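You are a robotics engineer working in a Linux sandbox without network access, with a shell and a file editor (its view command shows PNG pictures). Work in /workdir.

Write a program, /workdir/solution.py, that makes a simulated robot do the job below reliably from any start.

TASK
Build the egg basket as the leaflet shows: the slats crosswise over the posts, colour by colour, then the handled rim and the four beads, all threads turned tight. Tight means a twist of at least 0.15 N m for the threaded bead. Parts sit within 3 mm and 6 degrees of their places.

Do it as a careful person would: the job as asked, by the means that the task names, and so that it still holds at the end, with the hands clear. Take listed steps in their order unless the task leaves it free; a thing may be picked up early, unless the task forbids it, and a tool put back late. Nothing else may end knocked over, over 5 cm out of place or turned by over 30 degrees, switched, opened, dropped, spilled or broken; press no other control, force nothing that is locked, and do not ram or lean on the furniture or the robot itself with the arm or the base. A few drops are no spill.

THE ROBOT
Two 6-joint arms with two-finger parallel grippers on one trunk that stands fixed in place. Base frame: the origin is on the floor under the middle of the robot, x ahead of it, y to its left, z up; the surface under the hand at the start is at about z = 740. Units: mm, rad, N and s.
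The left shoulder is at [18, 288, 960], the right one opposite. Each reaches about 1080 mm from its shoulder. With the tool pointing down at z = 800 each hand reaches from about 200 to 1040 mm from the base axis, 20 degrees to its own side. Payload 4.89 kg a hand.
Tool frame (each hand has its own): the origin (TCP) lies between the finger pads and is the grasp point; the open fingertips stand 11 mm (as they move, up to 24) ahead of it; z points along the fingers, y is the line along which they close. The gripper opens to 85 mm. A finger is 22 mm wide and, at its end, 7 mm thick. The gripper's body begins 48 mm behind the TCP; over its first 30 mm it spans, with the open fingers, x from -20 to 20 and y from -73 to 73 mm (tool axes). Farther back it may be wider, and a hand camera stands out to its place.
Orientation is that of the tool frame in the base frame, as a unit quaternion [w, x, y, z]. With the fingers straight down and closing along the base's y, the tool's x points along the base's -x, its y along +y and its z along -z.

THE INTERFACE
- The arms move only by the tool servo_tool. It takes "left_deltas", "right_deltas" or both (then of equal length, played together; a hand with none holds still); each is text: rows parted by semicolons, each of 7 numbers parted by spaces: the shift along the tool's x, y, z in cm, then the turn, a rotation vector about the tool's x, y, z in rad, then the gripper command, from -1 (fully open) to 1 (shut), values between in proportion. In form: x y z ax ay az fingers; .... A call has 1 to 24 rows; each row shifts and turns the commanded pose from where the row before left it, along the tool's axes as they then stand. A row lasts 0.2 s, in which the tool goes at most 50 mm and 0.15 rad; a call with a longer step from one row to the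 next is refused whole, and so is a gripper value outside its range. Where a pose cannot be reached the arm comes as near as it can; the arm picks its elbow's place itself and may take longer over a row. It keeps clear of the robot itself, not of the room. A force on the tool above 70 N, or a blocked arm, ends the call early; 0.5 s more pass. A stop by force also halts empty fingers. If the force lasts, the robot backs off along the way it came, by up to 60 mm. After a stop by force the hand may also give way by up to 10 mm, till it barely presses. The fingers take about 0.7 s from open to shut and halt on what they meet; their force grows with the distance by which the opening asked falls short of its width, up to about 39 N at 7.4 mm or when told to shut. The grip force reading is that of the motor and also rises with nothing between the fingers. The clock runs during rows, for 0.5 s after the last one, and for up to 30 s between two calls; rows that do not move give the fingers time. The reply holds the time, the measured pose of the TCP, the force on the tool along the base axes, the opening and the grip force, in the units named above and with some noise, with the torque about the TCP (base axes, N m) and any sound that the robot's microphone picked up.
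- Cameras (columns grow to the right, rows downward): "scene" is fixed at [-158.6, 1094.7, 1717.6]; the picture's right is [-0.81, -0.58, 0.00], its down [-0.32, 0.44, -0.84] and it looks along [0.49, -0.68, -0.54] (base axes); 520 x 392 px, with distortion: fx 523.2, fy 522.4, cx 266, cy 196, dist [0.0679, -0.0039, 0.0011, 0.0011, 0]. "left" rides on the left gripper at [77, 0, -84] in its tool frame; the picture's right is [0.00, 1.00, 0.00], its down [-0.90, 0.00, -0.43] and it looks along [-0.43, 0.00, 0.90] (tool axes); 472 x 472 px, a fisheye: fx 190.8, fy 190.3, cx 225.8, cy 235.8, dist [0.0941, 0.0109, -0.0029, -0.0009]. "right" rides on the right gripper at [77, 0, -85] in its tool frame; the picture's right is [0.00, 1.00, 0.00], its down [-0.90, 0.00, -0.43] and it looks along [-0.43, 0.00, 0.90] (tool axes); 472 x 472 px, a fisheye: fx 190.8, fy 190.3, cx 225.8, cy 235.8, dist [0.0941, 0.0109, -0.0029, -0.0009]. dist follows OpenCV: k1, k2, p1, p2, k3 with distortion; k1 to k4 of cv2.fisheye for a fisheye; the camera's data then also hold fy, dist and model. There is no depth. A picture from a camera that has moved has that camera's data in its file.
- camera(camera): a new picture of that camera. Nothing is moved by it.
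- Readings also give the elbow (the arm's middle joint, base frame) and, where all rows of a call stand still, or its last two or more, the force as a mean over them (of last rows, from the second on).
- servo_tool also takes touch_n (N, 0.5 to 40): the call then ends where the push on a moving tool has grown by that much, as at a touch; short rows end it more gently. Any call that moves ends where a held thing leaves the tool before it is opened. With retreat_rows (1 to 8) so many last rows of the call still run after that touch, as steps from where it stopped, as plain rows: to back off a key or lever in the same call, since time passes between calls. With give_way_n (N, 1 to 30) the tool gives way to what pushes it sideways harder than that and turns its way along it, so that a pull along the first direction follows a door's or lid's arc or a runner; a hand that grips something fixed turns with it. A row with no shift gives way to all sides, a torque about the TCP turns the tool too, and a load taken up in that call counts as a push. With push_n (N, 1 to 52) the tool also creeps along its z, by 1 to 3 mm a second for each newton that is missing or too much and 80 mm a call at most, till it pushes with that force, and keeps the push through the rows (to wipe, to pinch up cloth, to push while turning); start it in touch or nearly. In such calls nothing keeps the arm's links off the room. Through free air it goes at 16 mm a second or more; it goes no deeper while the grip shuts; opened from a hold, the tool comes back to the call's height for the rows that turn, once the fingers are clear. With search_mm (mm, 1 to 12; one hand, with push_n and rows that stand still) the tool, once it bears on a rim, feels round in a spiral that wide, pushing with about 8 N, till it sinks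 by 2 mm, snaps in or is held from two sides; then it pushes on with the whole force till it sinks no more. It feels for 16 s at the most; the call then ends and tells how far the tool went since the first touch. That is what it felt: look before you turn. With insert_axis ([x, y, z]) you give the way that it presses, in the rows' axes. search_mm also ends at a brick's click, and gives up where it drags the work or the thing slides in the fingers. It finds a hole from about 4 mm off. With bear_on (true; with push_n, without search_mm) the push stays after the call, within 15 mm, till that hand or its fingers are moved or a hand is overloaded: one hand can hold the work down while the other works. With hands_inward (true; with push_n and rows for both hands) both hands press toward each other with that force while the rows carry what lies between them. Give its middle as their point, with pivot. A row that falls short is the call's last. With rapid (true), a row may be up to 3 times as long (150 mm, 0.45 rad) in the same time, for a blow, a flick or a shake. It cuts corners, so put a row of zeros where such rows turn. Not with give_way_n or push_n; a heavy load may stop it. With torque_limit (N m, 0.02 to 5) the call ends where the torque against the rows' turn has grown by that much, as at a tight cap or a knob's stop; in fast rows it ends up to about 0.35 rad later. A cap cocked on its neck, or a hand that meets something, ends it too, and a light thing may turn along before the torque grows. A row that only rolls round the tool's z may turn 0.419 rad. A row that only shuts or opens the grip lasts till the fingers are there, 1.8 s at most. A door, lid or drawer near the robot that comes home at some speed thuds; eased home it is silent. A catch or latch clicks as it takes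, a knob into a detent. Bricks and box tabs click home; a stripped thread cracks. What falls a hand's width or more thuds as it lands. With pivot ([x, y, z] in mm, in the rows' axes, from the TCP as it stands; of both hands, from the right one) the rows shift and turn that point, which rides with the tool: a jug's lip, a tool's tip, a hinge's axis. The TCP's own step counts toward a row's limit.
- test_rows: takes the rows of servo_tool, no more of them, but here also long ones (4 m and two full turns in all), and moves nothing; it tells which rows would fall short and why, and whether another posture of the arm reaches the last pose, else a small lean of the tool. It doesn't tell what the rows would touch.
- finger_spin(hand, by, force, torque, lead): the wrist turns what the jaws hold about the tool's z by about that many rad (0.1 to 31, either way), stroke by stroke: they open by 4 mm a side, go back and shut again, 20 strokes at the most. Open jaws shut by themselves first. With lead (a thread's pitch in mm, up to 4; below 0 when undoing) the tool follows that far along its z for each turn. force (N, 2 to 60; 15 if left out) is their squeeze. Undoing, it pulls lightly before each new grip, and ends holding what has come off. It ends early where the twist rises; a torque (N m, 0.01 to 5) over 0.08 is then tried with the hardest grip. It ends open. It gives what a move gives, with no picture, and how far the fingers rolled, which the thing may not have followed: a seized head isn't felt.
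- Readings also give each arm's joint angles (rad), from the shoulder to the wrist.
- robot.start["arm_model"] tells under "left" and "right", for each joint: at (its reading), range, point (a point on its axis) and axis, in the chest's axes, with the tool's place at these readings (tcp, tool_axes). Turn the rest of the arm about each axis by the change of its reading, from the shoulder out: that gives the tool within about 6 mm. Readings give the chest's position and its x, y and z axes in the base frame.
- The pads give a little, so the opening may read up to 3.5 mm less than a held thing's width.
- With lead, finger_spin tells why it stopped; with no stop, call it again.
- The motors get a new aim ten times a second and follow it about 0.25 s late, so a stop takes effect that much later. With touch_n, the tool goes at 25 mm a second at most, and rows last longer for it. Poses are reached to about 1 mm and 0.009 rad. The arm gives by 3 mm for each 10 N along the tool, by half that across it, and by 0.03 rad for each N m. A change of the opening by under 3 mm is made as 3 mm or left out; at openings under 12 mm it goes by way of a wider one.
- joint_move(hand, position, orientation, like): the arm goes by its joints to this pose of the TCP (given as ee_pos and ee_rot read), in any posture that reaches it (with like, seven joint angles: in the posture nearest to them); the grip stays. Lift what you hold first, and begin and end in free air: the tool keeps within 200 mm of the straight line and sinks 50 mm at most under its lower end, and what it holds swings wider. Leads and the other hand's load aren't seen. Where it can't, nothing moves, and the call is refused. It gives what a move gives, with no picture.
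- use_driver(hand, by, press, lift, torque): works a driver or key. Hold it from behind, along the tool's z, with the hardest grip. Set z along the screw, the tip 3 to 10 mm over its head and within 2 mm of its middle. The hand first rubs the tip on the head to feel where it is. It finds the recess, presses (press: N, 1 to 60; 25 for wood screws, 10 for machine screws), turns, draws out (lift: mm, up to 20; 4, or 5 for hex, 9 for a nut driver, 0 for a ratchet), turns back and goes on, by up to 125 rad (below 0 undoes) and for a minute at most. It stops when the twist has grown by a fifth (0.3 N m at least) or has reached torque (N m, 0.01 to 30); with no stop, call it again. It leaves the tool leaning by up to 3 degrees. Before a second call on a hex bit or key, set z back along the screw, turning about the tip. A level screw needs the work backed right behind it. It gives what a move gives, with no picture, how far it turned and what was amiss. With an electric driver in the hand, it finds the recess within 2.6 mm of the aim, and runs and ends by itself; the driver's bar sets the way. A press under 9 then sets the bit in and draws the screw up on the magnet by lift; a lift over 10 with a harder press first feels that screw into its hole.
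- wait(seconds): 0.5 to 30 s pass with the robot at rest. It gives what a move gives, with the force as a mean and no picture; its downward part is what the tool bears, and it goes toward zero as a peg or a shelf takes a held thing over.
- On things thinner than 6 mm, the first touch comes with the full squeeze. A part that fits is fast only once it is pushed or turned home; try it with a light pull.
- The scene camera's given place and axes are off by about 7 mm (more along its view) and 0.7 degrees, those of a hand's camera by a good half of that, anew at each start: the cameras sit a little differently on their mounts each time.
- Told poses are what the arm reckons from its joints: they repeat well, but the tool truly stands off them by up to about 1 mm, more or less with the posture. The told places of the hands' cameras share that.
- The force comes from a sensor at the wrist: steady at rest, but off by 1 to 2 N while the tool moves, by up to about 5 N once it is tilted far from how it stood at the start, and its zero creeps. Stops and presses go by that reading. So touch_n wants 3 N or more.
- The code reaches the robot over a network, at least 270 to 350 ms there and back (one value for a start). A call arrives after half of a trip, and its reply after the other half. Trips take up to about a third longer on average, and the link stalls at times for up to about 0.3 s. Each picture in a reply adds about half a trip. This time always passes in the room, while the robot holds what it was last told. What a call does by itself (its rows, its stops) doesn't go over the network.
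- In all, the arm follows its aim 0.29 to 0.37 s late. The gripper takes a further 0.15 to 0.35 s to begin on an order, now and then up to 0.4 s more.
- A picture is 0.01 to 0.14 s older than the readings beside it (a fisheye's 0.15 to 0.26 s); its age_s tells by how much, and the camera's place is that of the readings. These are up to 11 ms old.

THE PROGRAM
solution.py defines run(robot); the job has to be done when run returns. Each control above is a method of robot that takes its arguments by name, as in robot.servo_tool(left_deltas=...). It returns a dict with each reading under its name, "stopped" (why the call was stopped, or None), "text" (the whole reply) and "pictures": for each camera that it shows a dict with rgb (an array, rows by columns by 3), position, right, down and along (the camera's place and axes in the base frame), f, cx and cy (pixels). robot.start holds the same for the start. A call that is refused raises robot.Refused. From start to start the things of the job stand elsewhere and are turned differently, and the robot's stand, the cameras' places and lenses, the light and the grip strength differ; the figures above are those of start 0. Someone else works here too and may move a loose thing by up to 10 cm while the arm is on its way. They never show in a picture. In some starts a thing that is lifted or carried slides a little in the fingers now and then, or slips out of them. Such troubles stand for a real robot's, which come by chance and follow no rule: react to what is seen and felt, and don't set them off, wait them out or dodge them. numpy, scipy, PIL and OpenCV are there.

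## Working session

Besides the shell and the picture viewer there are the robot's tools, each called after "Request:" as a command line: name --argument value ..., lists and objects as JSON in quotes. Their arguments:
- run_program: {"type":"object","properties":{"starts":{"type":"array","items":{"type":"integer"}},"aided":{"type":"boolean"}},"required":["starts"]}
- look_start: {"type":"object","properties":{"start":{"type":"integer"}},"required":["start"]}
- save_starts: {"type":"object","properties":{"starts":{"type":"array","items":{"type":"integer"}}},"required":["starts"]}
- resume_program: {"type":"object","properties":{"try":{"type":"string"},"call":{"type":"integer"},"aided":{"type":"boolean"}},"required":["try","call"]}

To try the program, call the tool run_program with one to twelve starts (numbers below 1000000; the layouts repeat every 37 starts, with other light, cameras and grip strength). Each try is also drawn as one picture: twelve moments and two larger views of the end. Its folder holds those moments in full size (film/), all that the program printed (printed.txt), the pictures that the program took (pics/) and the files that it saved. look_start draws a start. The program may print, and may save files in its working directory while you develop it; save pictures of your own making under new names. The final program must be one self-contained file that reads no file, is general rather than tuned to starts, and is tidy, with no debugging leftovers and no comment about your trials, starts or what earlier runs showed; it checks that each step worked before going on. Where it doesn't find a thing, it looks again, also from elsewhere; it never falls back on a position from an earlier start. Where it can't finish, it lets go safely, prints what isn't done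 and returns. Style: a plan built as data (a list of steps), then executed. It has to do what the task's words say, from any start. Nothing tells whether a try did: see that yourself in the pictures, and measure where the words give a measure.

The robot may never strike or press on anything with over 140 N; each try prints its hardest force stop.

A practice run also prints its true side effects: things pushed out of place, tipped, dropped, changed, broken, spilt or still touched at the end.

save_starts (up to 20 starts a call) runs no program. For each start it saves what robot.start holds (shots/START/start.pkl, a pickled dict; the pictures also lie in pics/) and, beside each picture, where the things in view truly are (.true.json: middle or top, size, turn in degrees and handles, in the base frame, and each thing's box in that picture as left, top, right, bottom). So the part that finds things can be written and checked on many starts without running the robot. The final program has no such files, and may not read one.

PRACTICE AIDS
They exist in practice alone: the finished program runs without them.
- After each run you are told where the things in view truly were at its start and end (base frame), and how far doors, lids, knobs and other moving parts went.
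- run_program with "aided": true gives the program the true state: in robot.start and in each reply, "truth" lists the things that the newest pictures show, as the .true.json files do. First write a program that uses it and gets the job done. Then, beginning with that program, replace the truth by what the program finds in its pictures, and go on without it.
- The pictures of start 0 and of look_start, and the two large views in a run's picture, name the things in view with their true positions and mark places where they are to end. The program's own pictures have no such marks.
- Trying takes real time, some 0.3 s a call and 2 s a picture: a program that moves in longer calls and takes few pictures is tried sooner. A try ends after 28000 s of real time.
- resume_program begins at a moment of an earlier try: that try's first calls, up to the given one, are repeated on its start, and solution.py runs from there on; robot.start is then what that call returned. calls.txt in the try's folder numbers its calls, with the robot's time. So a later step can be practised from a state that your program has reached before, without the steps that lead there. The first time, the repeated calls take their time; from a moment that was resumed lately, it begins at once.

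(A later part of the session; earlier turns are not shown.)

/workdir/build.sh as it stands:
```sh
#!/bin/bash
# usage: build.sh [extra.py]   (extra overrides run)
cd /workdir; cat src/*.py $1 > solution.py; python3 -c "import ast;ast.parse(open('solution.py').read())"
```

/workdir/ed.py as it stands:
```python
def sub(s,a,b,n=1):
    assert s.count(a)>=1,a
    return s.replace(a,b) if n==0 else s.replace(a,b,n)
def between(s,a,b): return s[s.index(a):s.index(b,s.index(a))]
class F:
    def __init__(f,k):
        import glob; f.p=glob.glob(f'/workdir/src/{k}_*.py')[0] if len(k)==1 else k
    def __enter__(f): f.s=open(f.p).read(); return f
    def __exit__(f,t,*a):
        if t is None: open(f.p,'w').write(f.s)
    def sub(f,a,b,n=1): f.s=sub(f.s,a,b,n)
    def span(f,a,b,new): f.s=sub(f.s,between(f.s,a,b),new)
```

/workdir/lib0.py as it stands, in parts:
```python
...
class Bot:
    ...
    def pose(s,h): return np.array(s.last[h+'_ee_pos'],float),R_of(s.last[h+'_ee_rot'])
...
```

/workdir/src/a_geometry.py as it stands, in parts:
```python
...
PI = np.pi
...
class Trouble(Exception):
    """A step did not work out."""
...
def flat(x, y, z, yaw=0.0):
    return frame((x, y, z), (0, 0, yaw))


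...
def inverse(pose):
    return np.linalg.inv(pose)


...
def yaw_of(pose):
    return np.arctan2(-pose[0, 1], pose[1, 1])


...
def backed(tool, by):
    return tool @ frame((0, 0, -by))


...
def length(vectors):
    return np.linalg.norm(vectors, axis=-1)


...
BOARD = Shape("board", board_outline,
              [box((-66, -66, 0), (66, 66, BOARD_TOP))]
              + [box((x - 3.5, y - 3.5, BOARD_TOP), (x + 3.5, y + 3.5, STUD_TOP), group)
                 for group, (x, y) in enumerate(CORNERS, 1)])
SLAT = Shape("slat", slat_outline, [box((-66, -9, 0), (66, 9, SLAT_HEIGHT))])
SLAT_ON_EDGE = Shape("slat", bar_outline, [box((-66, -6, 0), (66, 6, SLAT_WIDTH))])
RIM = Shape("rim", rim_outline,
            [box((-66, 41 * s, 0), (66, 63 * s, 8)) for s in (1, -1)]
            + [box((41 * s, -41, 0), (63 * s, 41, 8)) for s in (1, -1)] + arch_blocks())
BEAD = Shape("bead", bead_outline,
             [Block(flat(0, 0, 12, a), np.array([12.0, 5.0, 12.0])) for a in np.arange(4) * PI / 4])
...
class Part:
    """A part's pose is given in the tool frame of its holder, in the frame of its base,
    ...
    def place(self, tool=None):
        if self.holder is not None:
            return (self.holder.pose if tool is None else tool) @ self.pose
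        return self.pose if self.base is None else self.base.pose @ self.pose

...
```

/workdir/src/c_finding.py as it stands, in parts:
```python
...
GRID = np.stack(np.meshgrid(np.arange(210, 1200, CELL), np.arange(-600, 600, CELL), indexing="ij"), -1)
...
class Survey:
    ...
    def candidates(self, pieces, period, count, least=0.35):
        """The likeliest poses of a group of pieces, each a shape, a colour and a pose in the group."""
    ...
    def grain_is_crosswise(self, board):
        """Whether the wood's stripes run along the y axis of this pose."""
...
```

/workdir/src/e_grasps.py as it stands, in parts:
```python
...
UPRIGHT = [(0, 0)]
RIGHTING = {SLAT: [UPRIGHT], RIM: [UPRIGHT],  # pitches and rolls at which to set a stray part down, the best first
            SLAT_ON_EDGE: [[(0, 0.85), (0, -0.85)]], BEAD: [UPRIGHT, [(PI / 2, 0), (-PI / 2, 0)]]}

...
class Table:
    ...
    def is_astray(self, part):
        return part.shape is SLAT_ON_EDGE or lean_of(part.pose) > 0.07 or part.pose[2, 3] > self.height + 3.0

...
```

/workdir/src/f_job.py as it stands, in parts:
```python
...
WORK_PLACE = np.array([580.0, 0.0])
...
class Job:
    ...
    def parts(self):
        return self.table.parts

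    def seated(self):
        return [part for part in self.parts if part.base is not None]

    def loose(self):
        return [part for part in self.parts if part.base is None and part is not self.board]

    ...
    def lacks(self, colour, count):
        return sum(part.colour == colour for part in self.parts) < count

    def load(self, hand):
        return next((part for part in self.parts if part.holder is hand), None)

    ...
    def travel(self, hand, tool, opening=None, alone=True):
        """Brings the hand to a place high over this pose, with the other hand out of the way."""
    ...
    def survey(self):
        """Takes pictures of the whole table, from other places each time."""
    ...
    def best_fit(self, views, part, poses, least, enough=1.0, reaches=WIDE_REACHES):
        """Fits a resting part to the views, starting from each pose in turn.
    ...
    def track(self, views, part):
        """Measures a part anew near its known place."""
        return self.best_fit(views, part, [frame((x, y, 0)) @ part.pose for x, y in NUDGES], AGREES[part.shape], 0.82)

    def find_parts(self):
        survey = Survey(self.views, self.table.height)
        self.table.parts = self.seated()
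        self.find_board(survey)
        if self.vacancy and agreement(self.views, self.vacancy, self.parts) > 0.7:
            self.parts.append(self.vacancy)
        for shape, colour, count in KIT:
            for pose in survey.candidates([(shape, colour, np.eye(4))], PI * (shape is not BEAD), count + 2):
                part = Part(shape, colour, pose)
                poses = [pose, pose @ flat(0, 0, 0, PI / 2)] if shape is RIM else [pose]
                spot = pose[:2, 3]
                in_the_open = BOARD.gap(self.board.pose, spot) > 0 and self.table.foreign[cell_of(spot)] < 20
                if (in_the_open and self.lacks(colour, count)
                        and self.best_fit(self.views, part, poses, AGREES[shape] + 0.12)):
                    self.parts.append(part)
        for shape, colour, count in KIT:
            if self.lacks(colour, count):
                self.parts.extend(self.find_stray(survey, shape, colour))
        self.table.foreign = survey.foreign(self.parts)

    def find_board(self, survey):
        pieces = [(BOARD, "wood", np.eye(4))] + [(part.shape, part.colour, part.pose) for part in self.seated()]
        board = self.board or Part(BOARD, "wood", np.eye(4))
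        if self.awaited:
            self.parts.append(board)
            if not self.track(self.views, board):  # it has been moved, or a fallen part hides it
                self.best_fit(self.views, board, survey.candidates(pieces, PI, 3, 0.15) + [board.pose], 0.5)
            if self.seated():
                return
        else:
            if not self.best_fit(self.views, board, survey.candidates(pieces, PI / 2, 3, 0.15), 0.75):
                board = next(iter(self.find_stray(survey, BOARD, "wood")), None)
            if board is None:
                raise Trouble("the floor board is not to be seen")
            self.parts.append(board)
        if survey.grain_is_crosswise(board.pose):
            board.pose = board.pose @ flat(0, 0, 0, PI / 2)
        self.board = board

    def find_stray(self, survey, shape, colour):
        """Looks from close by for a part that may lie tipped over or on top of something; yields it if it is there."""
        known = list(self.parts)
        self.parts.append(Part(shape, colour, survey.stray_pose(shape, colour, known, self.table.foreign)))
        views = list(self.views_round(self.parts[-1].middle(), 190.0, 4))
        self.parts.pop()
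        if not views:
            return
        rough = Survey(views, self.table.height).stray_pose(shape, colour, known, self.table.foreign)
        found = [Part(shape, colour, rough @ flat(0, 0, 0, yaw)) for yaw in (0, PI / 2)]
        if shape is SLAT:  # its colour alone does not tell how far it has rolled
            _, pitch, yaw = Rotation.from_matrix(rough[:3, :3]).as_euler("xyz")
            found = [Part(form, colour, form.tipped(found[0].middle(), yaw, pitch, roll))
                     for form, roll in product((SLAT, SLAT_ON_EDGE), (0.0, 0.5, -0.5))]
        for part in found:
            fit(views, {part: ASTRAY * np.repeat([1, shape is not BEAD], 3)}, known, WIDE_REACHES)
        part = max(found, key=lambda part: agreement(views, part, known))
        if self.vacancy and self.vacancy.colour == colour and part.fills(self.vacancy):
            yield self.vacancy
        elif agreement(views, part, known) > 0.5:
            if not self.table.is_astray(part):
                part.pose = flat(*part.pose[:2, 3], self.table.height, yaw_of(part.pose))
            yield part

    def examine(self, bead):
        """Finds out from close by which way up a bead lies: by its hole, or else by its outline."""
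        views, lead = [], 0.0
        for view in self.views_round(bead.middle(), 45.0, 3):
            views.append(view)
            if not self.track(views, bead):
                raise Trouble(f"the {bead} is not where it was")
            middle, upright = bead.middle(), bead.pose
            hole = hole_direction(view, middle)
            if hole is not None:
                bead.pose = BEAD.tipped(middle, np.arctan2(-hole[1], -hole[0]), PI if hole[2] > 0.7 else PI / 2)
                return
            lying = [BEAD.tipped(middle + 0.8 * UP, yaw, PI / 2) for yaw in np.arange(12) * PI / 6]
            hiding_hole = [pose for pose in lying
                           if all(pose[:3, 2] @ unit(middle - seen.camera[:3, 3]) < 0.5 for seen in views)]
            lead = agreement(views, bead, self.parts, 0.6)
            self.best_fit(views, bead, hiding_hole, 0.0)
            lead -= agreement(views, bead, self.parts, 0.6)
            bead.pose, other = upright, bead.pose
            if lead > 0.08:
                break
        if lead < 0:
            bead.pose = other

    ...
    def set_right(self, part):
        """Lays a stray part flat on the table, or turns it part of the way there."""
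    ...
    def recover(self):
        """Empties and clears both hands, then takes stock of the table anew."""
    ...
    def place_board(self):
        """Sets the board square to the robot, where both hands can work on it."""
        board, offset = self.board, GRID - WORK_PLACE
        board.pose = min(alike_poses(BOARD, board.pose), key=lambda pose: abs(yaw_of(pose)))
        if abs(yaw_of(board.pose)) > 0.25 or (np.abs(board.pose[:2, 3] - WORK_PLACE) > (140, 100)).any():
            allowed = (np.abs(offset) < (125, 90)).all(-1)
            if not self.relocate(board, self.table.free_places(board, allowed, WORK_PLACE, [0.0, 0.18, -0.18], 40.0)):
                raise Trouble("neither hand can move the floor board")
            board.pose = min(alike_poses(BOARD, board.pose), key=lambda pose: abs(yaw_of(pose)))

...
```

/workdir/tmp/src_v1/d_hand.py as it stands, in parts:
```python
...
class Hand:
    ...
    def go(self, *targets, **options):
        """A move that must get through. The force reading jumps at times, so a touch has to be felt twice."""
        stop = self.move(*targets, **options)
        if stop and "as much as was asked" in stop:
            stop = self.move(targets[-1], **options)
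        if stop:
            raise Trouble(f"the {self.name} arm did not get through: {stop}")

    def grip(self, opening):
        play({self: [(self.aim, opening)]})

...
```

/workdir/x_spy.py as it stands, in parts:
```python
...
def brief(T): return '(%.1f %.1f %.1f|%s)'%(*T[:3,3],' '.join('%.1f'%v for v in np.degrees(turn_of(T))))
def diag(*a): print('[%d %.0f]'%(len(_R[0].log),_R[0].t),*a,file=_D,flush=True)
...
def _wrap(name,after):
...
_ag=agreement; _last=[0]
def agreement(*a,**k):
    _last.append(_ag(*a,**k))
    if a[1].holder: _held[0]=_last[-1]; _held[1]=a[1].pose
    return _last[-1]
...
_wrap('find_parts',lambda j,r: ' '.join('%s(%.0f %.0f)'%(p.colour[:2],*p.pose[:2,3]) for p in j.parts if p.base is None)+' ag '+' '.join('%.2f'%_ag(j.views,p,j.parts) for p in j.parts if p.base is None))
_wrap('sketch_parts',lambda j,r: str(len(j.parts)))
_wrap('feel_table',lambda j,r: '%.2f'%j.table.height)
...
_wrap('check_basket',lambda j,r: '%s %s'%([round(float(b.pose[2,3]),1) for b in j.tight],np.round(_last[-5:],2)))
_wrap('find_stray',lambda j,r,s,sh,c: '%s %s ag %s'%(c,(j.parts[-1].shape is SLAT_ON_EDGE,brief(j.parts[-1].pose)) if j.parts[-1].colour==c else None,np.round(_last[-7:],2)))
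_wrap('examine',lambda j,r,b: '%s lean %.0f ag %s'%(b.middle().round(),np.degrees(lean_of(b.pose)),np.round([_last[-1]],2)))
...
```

```bash
cd /workdir && python3 - <<'EOF'
from ed import *
with F('f') as f:
    f.sub('''            if self.lacks(colour, count):
                self.parts.extend(self.find_stray(survey, shape, colour))
''','''            if self.lacks(colour, count) and (stray := self.find_stray(survey, shape, colour)):
                self.parts.append(stray)
''')
    f.sub('''        self.find_board(survey)
''','''        if self.awaited:
            self.find_basket(survey)
        else:
            self.find_board(survey)
''')
    f.span('''    def find_board(self''','''        known = list(self.parts)
''','''    def find_board(self, survey):
        """Finds the bare board, which may have fallen onto something, and takes its grain as its x axis."""
        board = Part(BOARD, "wood", np.eye(4))
        seen = self.best_fit(self.views, board, survey.candidates([(BOARD, "wood", np.eye(4))], PI / 2, 3, 0.15), 0.5)
        if not seen or agreement(self.views, board, []) < 0.75:
            board = self.find_stray(survey, BOARD, "wood") or (board if seen else None)
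        if board is None:
            raise Trouble("the floor board is not to be seen")
        if survey.grain_is_crosswise(board.pose):
            board.pose = board.pose @ flat(0, 0, 0, PI / 2)
        self.board = board
        self.parts.append(board)

    def find_basket(self, survey):
        """Finds the board with what is built on it. Where a fallen part hides it, it keeps its pose for now."""
        self.parts.append(self.board)
        if not self.track(self.views, self.board):
            pieces = [(BOARD, "wood", np.eye(4))] + [(part.shape, part.colour, part.pose) for part in self.seated()]
            poses = survey.candidates(pieces, PI if self.seated() else PI / 2, 3, 0.15)
            self.best_fit(self.views, self.board, poses + [self.board.pose], 0.5)

    def find_stray(self, survey, shape, colour):
        """Looks from close by for a part that may lie tipped over or on top of something; returns it or None."""
''')
    f.sub('''        if not views:
            return
        rough''','''        if not views:
            return None
        rough''')
    f.span('''            yield self.vacancy''','''    def examine(''','''            return self.vacancy
        if not self.table.is_astray(part):
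            part.pose = flat(*part.pose[:2, 3], self.table.height, yaw_of(part.pose))
        return part if agreement(views, part, known) > 0.5 else None

''')
    f.sub('''        board, offset = self.board, GRID - WORK_PLACE
''','''        if self.table.is_astray(self.board):
            self.set_right(self.board)
            self.recover()
        board, offset = self.board, GRID - WORK_PLACE
''')
with F('e') as f:
    f.sub('''RIGHTING = {SLAT: [UPRIGHT], RIM: [UPRIGHT],  # pitches and rolls at which to set a stray part down, the best first
            SLAT_ON_EDGE: [[(0, 0.85), (0, -0.85)]], BEAD: [UPRIGHT, [(PI / 2, 0), (-PI / 2, 0)]]}''',
'''RIGHTING = defaultdict(lambda: [UPRIGHT], {  # pitches and rolls at which to set a stray part down, the best first
    SLAT_ON_EDGE: [[(0, 0.85), (0, -0.85)]], BEAD: [UPRIGHT, [(PI / 2, 0), (-PI / 2, 0)]]})''')
with F('x_spy.py') as f:
    f.sub("(j.parts[-1].shape is SLAT_ON_EDGE,brief(j.parts[-1].pose)) if j.parts[-1].colour==c else None","(r.shape is SLAT_ON_EDGE,brief(r.pose)) if r else None")
    f.sub("_wrap('sketch_parts'","_wrap('find_board',lambda j,r,s: '%s %.2f'%(brief(j.board.pose),_ag(j.views,j.board,[])))\n_wrap('sketch_parts'")
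EOF
cat > e5.py <<'EOF'
STOP_AT='lay the second green'
BF={0:(SLAT,(45,0),0),1:(BEAD,(40,30),0),2:(SLAT,(0,0),0),3:(SLAT,(-50,30),.6),5:(SLAT,(20,55),0),7:(BEAD,(-10,10),0)}
_sd=Job.set_down
def _set_down(j,h,p,goal):
    key=[n for n in BF if length(np.array(pickle.load(open(f'/workdir/shots/{n}/start.pkl','rb'))['left_ee_pos'])-j.robot.start['left_ee_pos'])<2]
    if p.shape is not BOARD or hasattr(j,'dropped') or not key: return _sd(j,h,p,goal)
    j.dropped=1; sh,(x,y),yaw=BF[key[0]]
    o=min([q for q in j.loose() if q.shape is sh],key=lambda q:length(q.pose[:2,3]-(600,50*h.side)))
    tool=flat(o.pose[0,3]+x,o.pose[1,3]+y,j.table.height,yaw_of(p.place())+yaw)@inverse(p.pose)
    j.travel(h,tool); diag('FAULT',brief(p.place()),'over',brief(o.pose)); h.grip(h.opening+22); h.go(backed(h.aim,35),pace=10); h.grip(0)
    raise Trouble('injected')
Job.set_down=_set_down
EOF
./build.sh "x_spy.py e5.py"; grep -n "def find_stray" -A24 src/f_job.py
```

```text
210:    def find_stray(self, survey, shape, colour):
211-        """Looks from close by for a part that may lie tipped over or on top of something; returns it or None."""
212-        known = list(self.parts)
213-        self.parts.append(Part(shape, colour, survey.stray_pose(shape, colour, known, self.table.foreign)))
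214-        views = list(self.views_round(self.parts[-1].middle(), 190.0, 4))
215-        self.parts.pop()
216-        if not views:
217-            return None
218-        rough = Survey(views, self.table.height).stray_pose(shape, colour, known, self.table.foreign)
219-        found = [Part(shape, colour, rough @ flat(0, 0, 0, yaw)) for yaw in (0, PI / 2)]
220-        if shape is SLAT:  # its colour alone does not tell how far it has rolled
221-            _, pitch, yaw = Rotation.from_matrix(rough[:3, :3]).as_euler("xyz")
222-            found = [Part(form, colour, form.tipped(found[0].middle(), yaw, pitch, roll))
223-                     for form, roll in product((SLAT, SLAT_ON_EDGE), (0.0, 0.5, -0.5))]
224-        for part in found:
225-            fit(views, {part: ASTRAY * np.repeat([1, shape is not BEAD], 3)}, known, WIDE_REACHES)
226-        part = max(found, key=lambda part: agreement(views, part, known))
227-        if self.vacancy and self.vacancy.colour == colour and part.fills(self.vacancy):
228-            return self.vacancy
229-        if not self.table.is_astray(part):
230-            part.pose = flat(*part.pose[:2, 3], self.table.height, yaw_of(part.pose))
231-        return part if agreement(views, part, known) > 0.5 else None
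232-
233-    def examine(self, bead):
234-        """Finds out from close by which way up a bead lies: by its hole, or else by its outline."""
```

```bash
cd /workdir && ls && cat build.sh && cat e5.py && cat x_spy.py && wc -l src/*.py && ls runs | tail -30
```

```text
build.sh
cam0.py
collect.py
collect2.py
dev.py
e1.py
e2.py
e3.py
e4.py
e5.py
ed.py
faults.txt
lib0.py
meas0.py
meas1.py
pics
q1.py
q2.py
q3.py
q4.py
q5.py
q6.py
replay.py
runs
shots
show.py
solution.py
src
start0
stats.py
t1.py
t10.py
t11.py
t12.py
t13.py
t14.py
t15.py
t16.py
t17.py
t2.py
t3.py
t4.py
t5.py
t6.py
t7.py
t8.py
t9.py
tmp
tools_m.py
x1.py
x2.py
x3.py
x3_body.py
x4.py
x4_body.py
x_common.py
x_res.py
x_spy.py
#!/bin/bash
# usage: build.sh [extra.py]   (extra overrides run)
cd /workdir; cat src/*.py $1 > solution.py; python3 -c "import ast;ast.parse(open('solution.py').read())"
STOP_AT='lay the second green'
BF={0:(SLAT,(45,0),0),1:(BEAD,(40,30),0),2:(SLAT,(0,0),0),3:(SLAT,(-50,30),.6),5:(SLAT,(20,55),0),7:(BEAD,(-10,10),0)}
_sd=Job.set_down
def _set_down(j,h,p,goal):
    key=[n for n in BF if length(np.array(pickle.load(open(f'/workdir/shots/{n}/start.pkl','rb'))['left_ee_pos'])-j.robot.start['left_ee_pos'])<2]
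    if p.shape is not BOARD or hasattr(j,'dropped') or not key: return _sd(j,h,p,goal)
    j.dropped=1; sh,(x,y),yaw=BF[key[0]]
    o=min([q for q in j.loose() if q.shape is sh],key=lambda q:length(q.pose[:2,3]-(600,50*h.side)))
    tool=flat(o.pose[0,3]+x,o.pose[1,3]+y,j.table.height,yaw_of(p.place())+yaw)@inverse(p.pose)
    j.travel(h,tool); diag('FAULT',brief(p.place()),'over',brief(o.pose)); h.grip(h.opening+22); h.go(backed(h.aim,35),pace=10); h.grip(0)
    raise Trouble('injected')
Job.set_down=_set_down


import pickle, traceback
_D=open('diag.txt','w'); _R=[None]
def brief(T): return '(%.1f %.1f %.1f|%s)'%(*T[:3,3],' '.join('%.1f'%v for v in np.degrees(turn_of(T))))
def diag(*a): print('[%d %.0f]'%(len(_R[0].log),_R[0].t),*a,file=_D,flush=True)
class Spy:
    def __init__(s,robot): s.r=robot; s.start=robot.start; s.Refused=robot.Refused; s.log=[]; s.t=0; _R[0]=s; s.states={}
    def __getattr__(s,n):
        f=getattr(s.r,n)
        def g(**k):
            o=f(**k); s.t=o.get('t',s.t)
            c=dict(o); c['pictures']={a:{x:y for x,y in p.items() if x!='rgb'} for a,p in o.get('pictures',{}).items()}
            s.log.append((n,k,c))
            if o.get('stopped'): diag('  stop',o['stopped'].split(';')[0][11:].replace('the force on the tool changed by as much as was asked','TOUCH').replace('the torque grew by the amount asked','TORQUE'))
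            extra=[l for l in o['text'].split('\n') if l and not l.startswith(('left','right','chest','t:','stopped','taken'))]
            if extra: diag('  TEXT',extra)
            return o
        return g
def _wrap(name,after):
    f=getattr(Job,name)
    def g(self,*a,**k):
        try: r=f(self,*a,**k)
        except Trouble as e:
            if not getattr(e,'told',0): e.told=1; diag('TROUBLE in',name,':',e,*(('%.2f'%_held[0],brief(_held[1])) if 'slid' in str(e) else ()))
            raise
        m=after(self,r,*a)
        if m: diag(' ',name,m)
        return r
    setattr(Job,name,g)
_ag=agreement; _last=[0]
def agreement(*a,**k):
    _last.append(_ag(*a,**k))
    if a[1].holder: _held[0]=_last[-1]; _held[1]=a[1].pose
    return _last[-1]
_held=[0,np.eye(4)]
_tr=Job.track
def _track(j,v,p):
    n=len(_last); r=_tr(j,v,p); diag('  track',p,r,np.round(_last[n:],2),brief(p.pose)); return r
Job.track=_track
_wrap('find_parts',lambda j,r: ' '.join('%s(%.0f %.0f)'%(p.colour[:2],*p.pose[:2,3]) for p in j.parts if p.base is None)+' ag '+' '.join('%.2f'%_ag(j.views,p,j.parts) for p in j.parts if p.base is None))
_wrap('find_board',lambda j,r,s: '%s %.2f'%(brief(j.board.pose),_ag(j.views,j.board,[])))
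_wrap('sketch_parts',lambda j,r: str(len(j.parts)))
_wrap('feel_table',lambda j,r: '%.2f'%j.table.height)
_wrap('calibrate',lambda j,r,h: '%s %.2f'%(' '.join('%.4g'%v for v in h.mount_error.round(4)),_last[-1]))
_wrap('take',lambda j,r,t: '%s %s w%.1f f%s in %s'%(t.hand.name,t.part,t.hand.opening,t.hand.force,brief(t.part.pose)))
_wrap('sight',lambda j,r,h,p,*a: '%s %.2f'%(brief(p.pose),_held[0]))
_wrap('check_seated',lambda j,r,h,p: '%.2f'%_last[-1])
_wrap('tighten',lambda j,r,h,s: '%s %s zero %.3f %s roll %.2f turns %s'%(h.name,r,np.median(j.idle_twists[h][-10:]),[c[h.name+'_torque'][2] for n,k,c in _R[0].log[-14:] if k.get(h.name+'_deltas','').count(';')==3],turn_of(inverse(s)@h.pose)[2],np.round(list(j.turns.values()),1)))
_wrap('check_basket',lambda j,r: '%s %s'%([round(float(b.pose[2,3]),1) for b in j.tight],np.round(_last[-5:],2)))
_wrap('find_stray',lambda j,r,s,sh,c: '%s %s ag %s'%(c,(r.shape is SLAT_ON_EDGE,brief(r.pose)) if r else None,np.round(_last[-7:],2)))
_wrap('examine',lambda j,r,b: '%s lean %.0f ag %s'%(b.middle().round(),np.degrees(lean_of(b.pose)),np.round([_last[-1]],2)))
for _n in('set_right','make_ready','put_on','set_down','screw_down','mount','relocate','place_board','recover','survey'): _wrap(_n,lambda *a:None)
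_lg=Job.let_go
def _let_go(j,h,p,pose,base=None):
    diag('  let_go',p,'off',brief(inverse(pose if base is None else base.pose@pose)@p.place()),h.force); _lg(j,h,p,pose,base)
Job.let_go=_let_go
def _state(j):
    P=j.parts
    return dict(err=[h.mount_error for h in j.hands],aim=[h.aim for h in j.hands],asked=[h.asked for h in j.hands],height=j.table.height,foreign=None if j.table.foreign is None else j.table.foreign.astype(np.float16),
        parts=[(p.shape.name,p.colour,p.pose.copy(),p.base is not None,j.turns.get(p)) for p in P],surveys=j.surveys,board=j.board is not None)
_co=Job.carry_out
def _carry_out(j,step,*a):
    diag('STEP',step.name); j.step=step.name; _R[0].states[len(_R[0].log)]=(step.name,_state(j))
    if STOP_AT and step.name.startswith(STOP_AT): return False
    return _co(j,step,*a)
Job.carry_out=_carry_out
STOP_AT=None
_run=run
def run(robot):
    robot=Spy(robot)
    if RESUME: return _resume(robot)
    pickle.dump({k:v for k,v in robot.start.items()},open('start.pkl','wb'))
    try: _run(robot)
    except Exception: diag(traceback.format_exc()); raise
    finally: pickle.dump((robot.log,robot.states),open('log2.pkl','wb'))

RESUME=EXPERIMENT=None
def _resume(robot):
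    d='/workdir/runs/'+RESUME[0]; robot.start=pickle.load(open(d+'/start.pkl','rb')); name,st=pickle.load(open(d+'/log2.pkl','rb'))[1][RESUME[1]]
    j=Job(robot); o=robot.wait(seconds=.5)
    for h,e,a,k in zip(j.hands,st['err'],st['aim'],st['asked']): h.note(o); h.aim=a; h.asked=k; h.mount_error=e
    j.table.height=st['height']; j.table.foreign=st['foreign'].astype(float); j.surveys=st['surveys']
    sh={x.name:x for x in(BOARD,SLAT,RIM,BEAD)}
    j.table.parts=[Part(sh[n],c,p) for n,c,p,b,t in st['parts']]; j.board=[p for p in j.parts if p.shape is BOARD][0]
    for p,q in zip(j.parts,st['parts']):
        if q[3]: p.base=j.board
        if q[4] is not None: j.turns[p]=q[4]
    plan=make_plan(j); plan=plan[[x.name for x in plan].index(name):]
    try:
        if EXPERIMENT and not EXPERIMENT(j): return
        for step in plan:
            if not j.carry_out(step): break
        j.withdraw()
    except Exception: diag(traceback.format_exc()); raise
    finally: pickle.dump((robot.log,robot.states),open('log2.pkl','wb'))
  339 src/a_geometry.py
  193 src/b_fitting.py
  156 src/c_finding.py
  137 src/d_hand.py
  215 src/e_grasps.py
  677 src/f_job.py
 1717 total
016_start1
017_start1
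017_start2
017_start3
017_start4
017_start5
017_start7
018_start3
018_start37
018_start38
018_start39
018_start41
018_start42
018_start44
018_start45
018_start46
018_start47
019_start12
019_start13
019_start14
019_start15
019_start16
019_start17
019_start18
019_start19
019_start20
019_start21
019_start22
019_start23
020_start20
```

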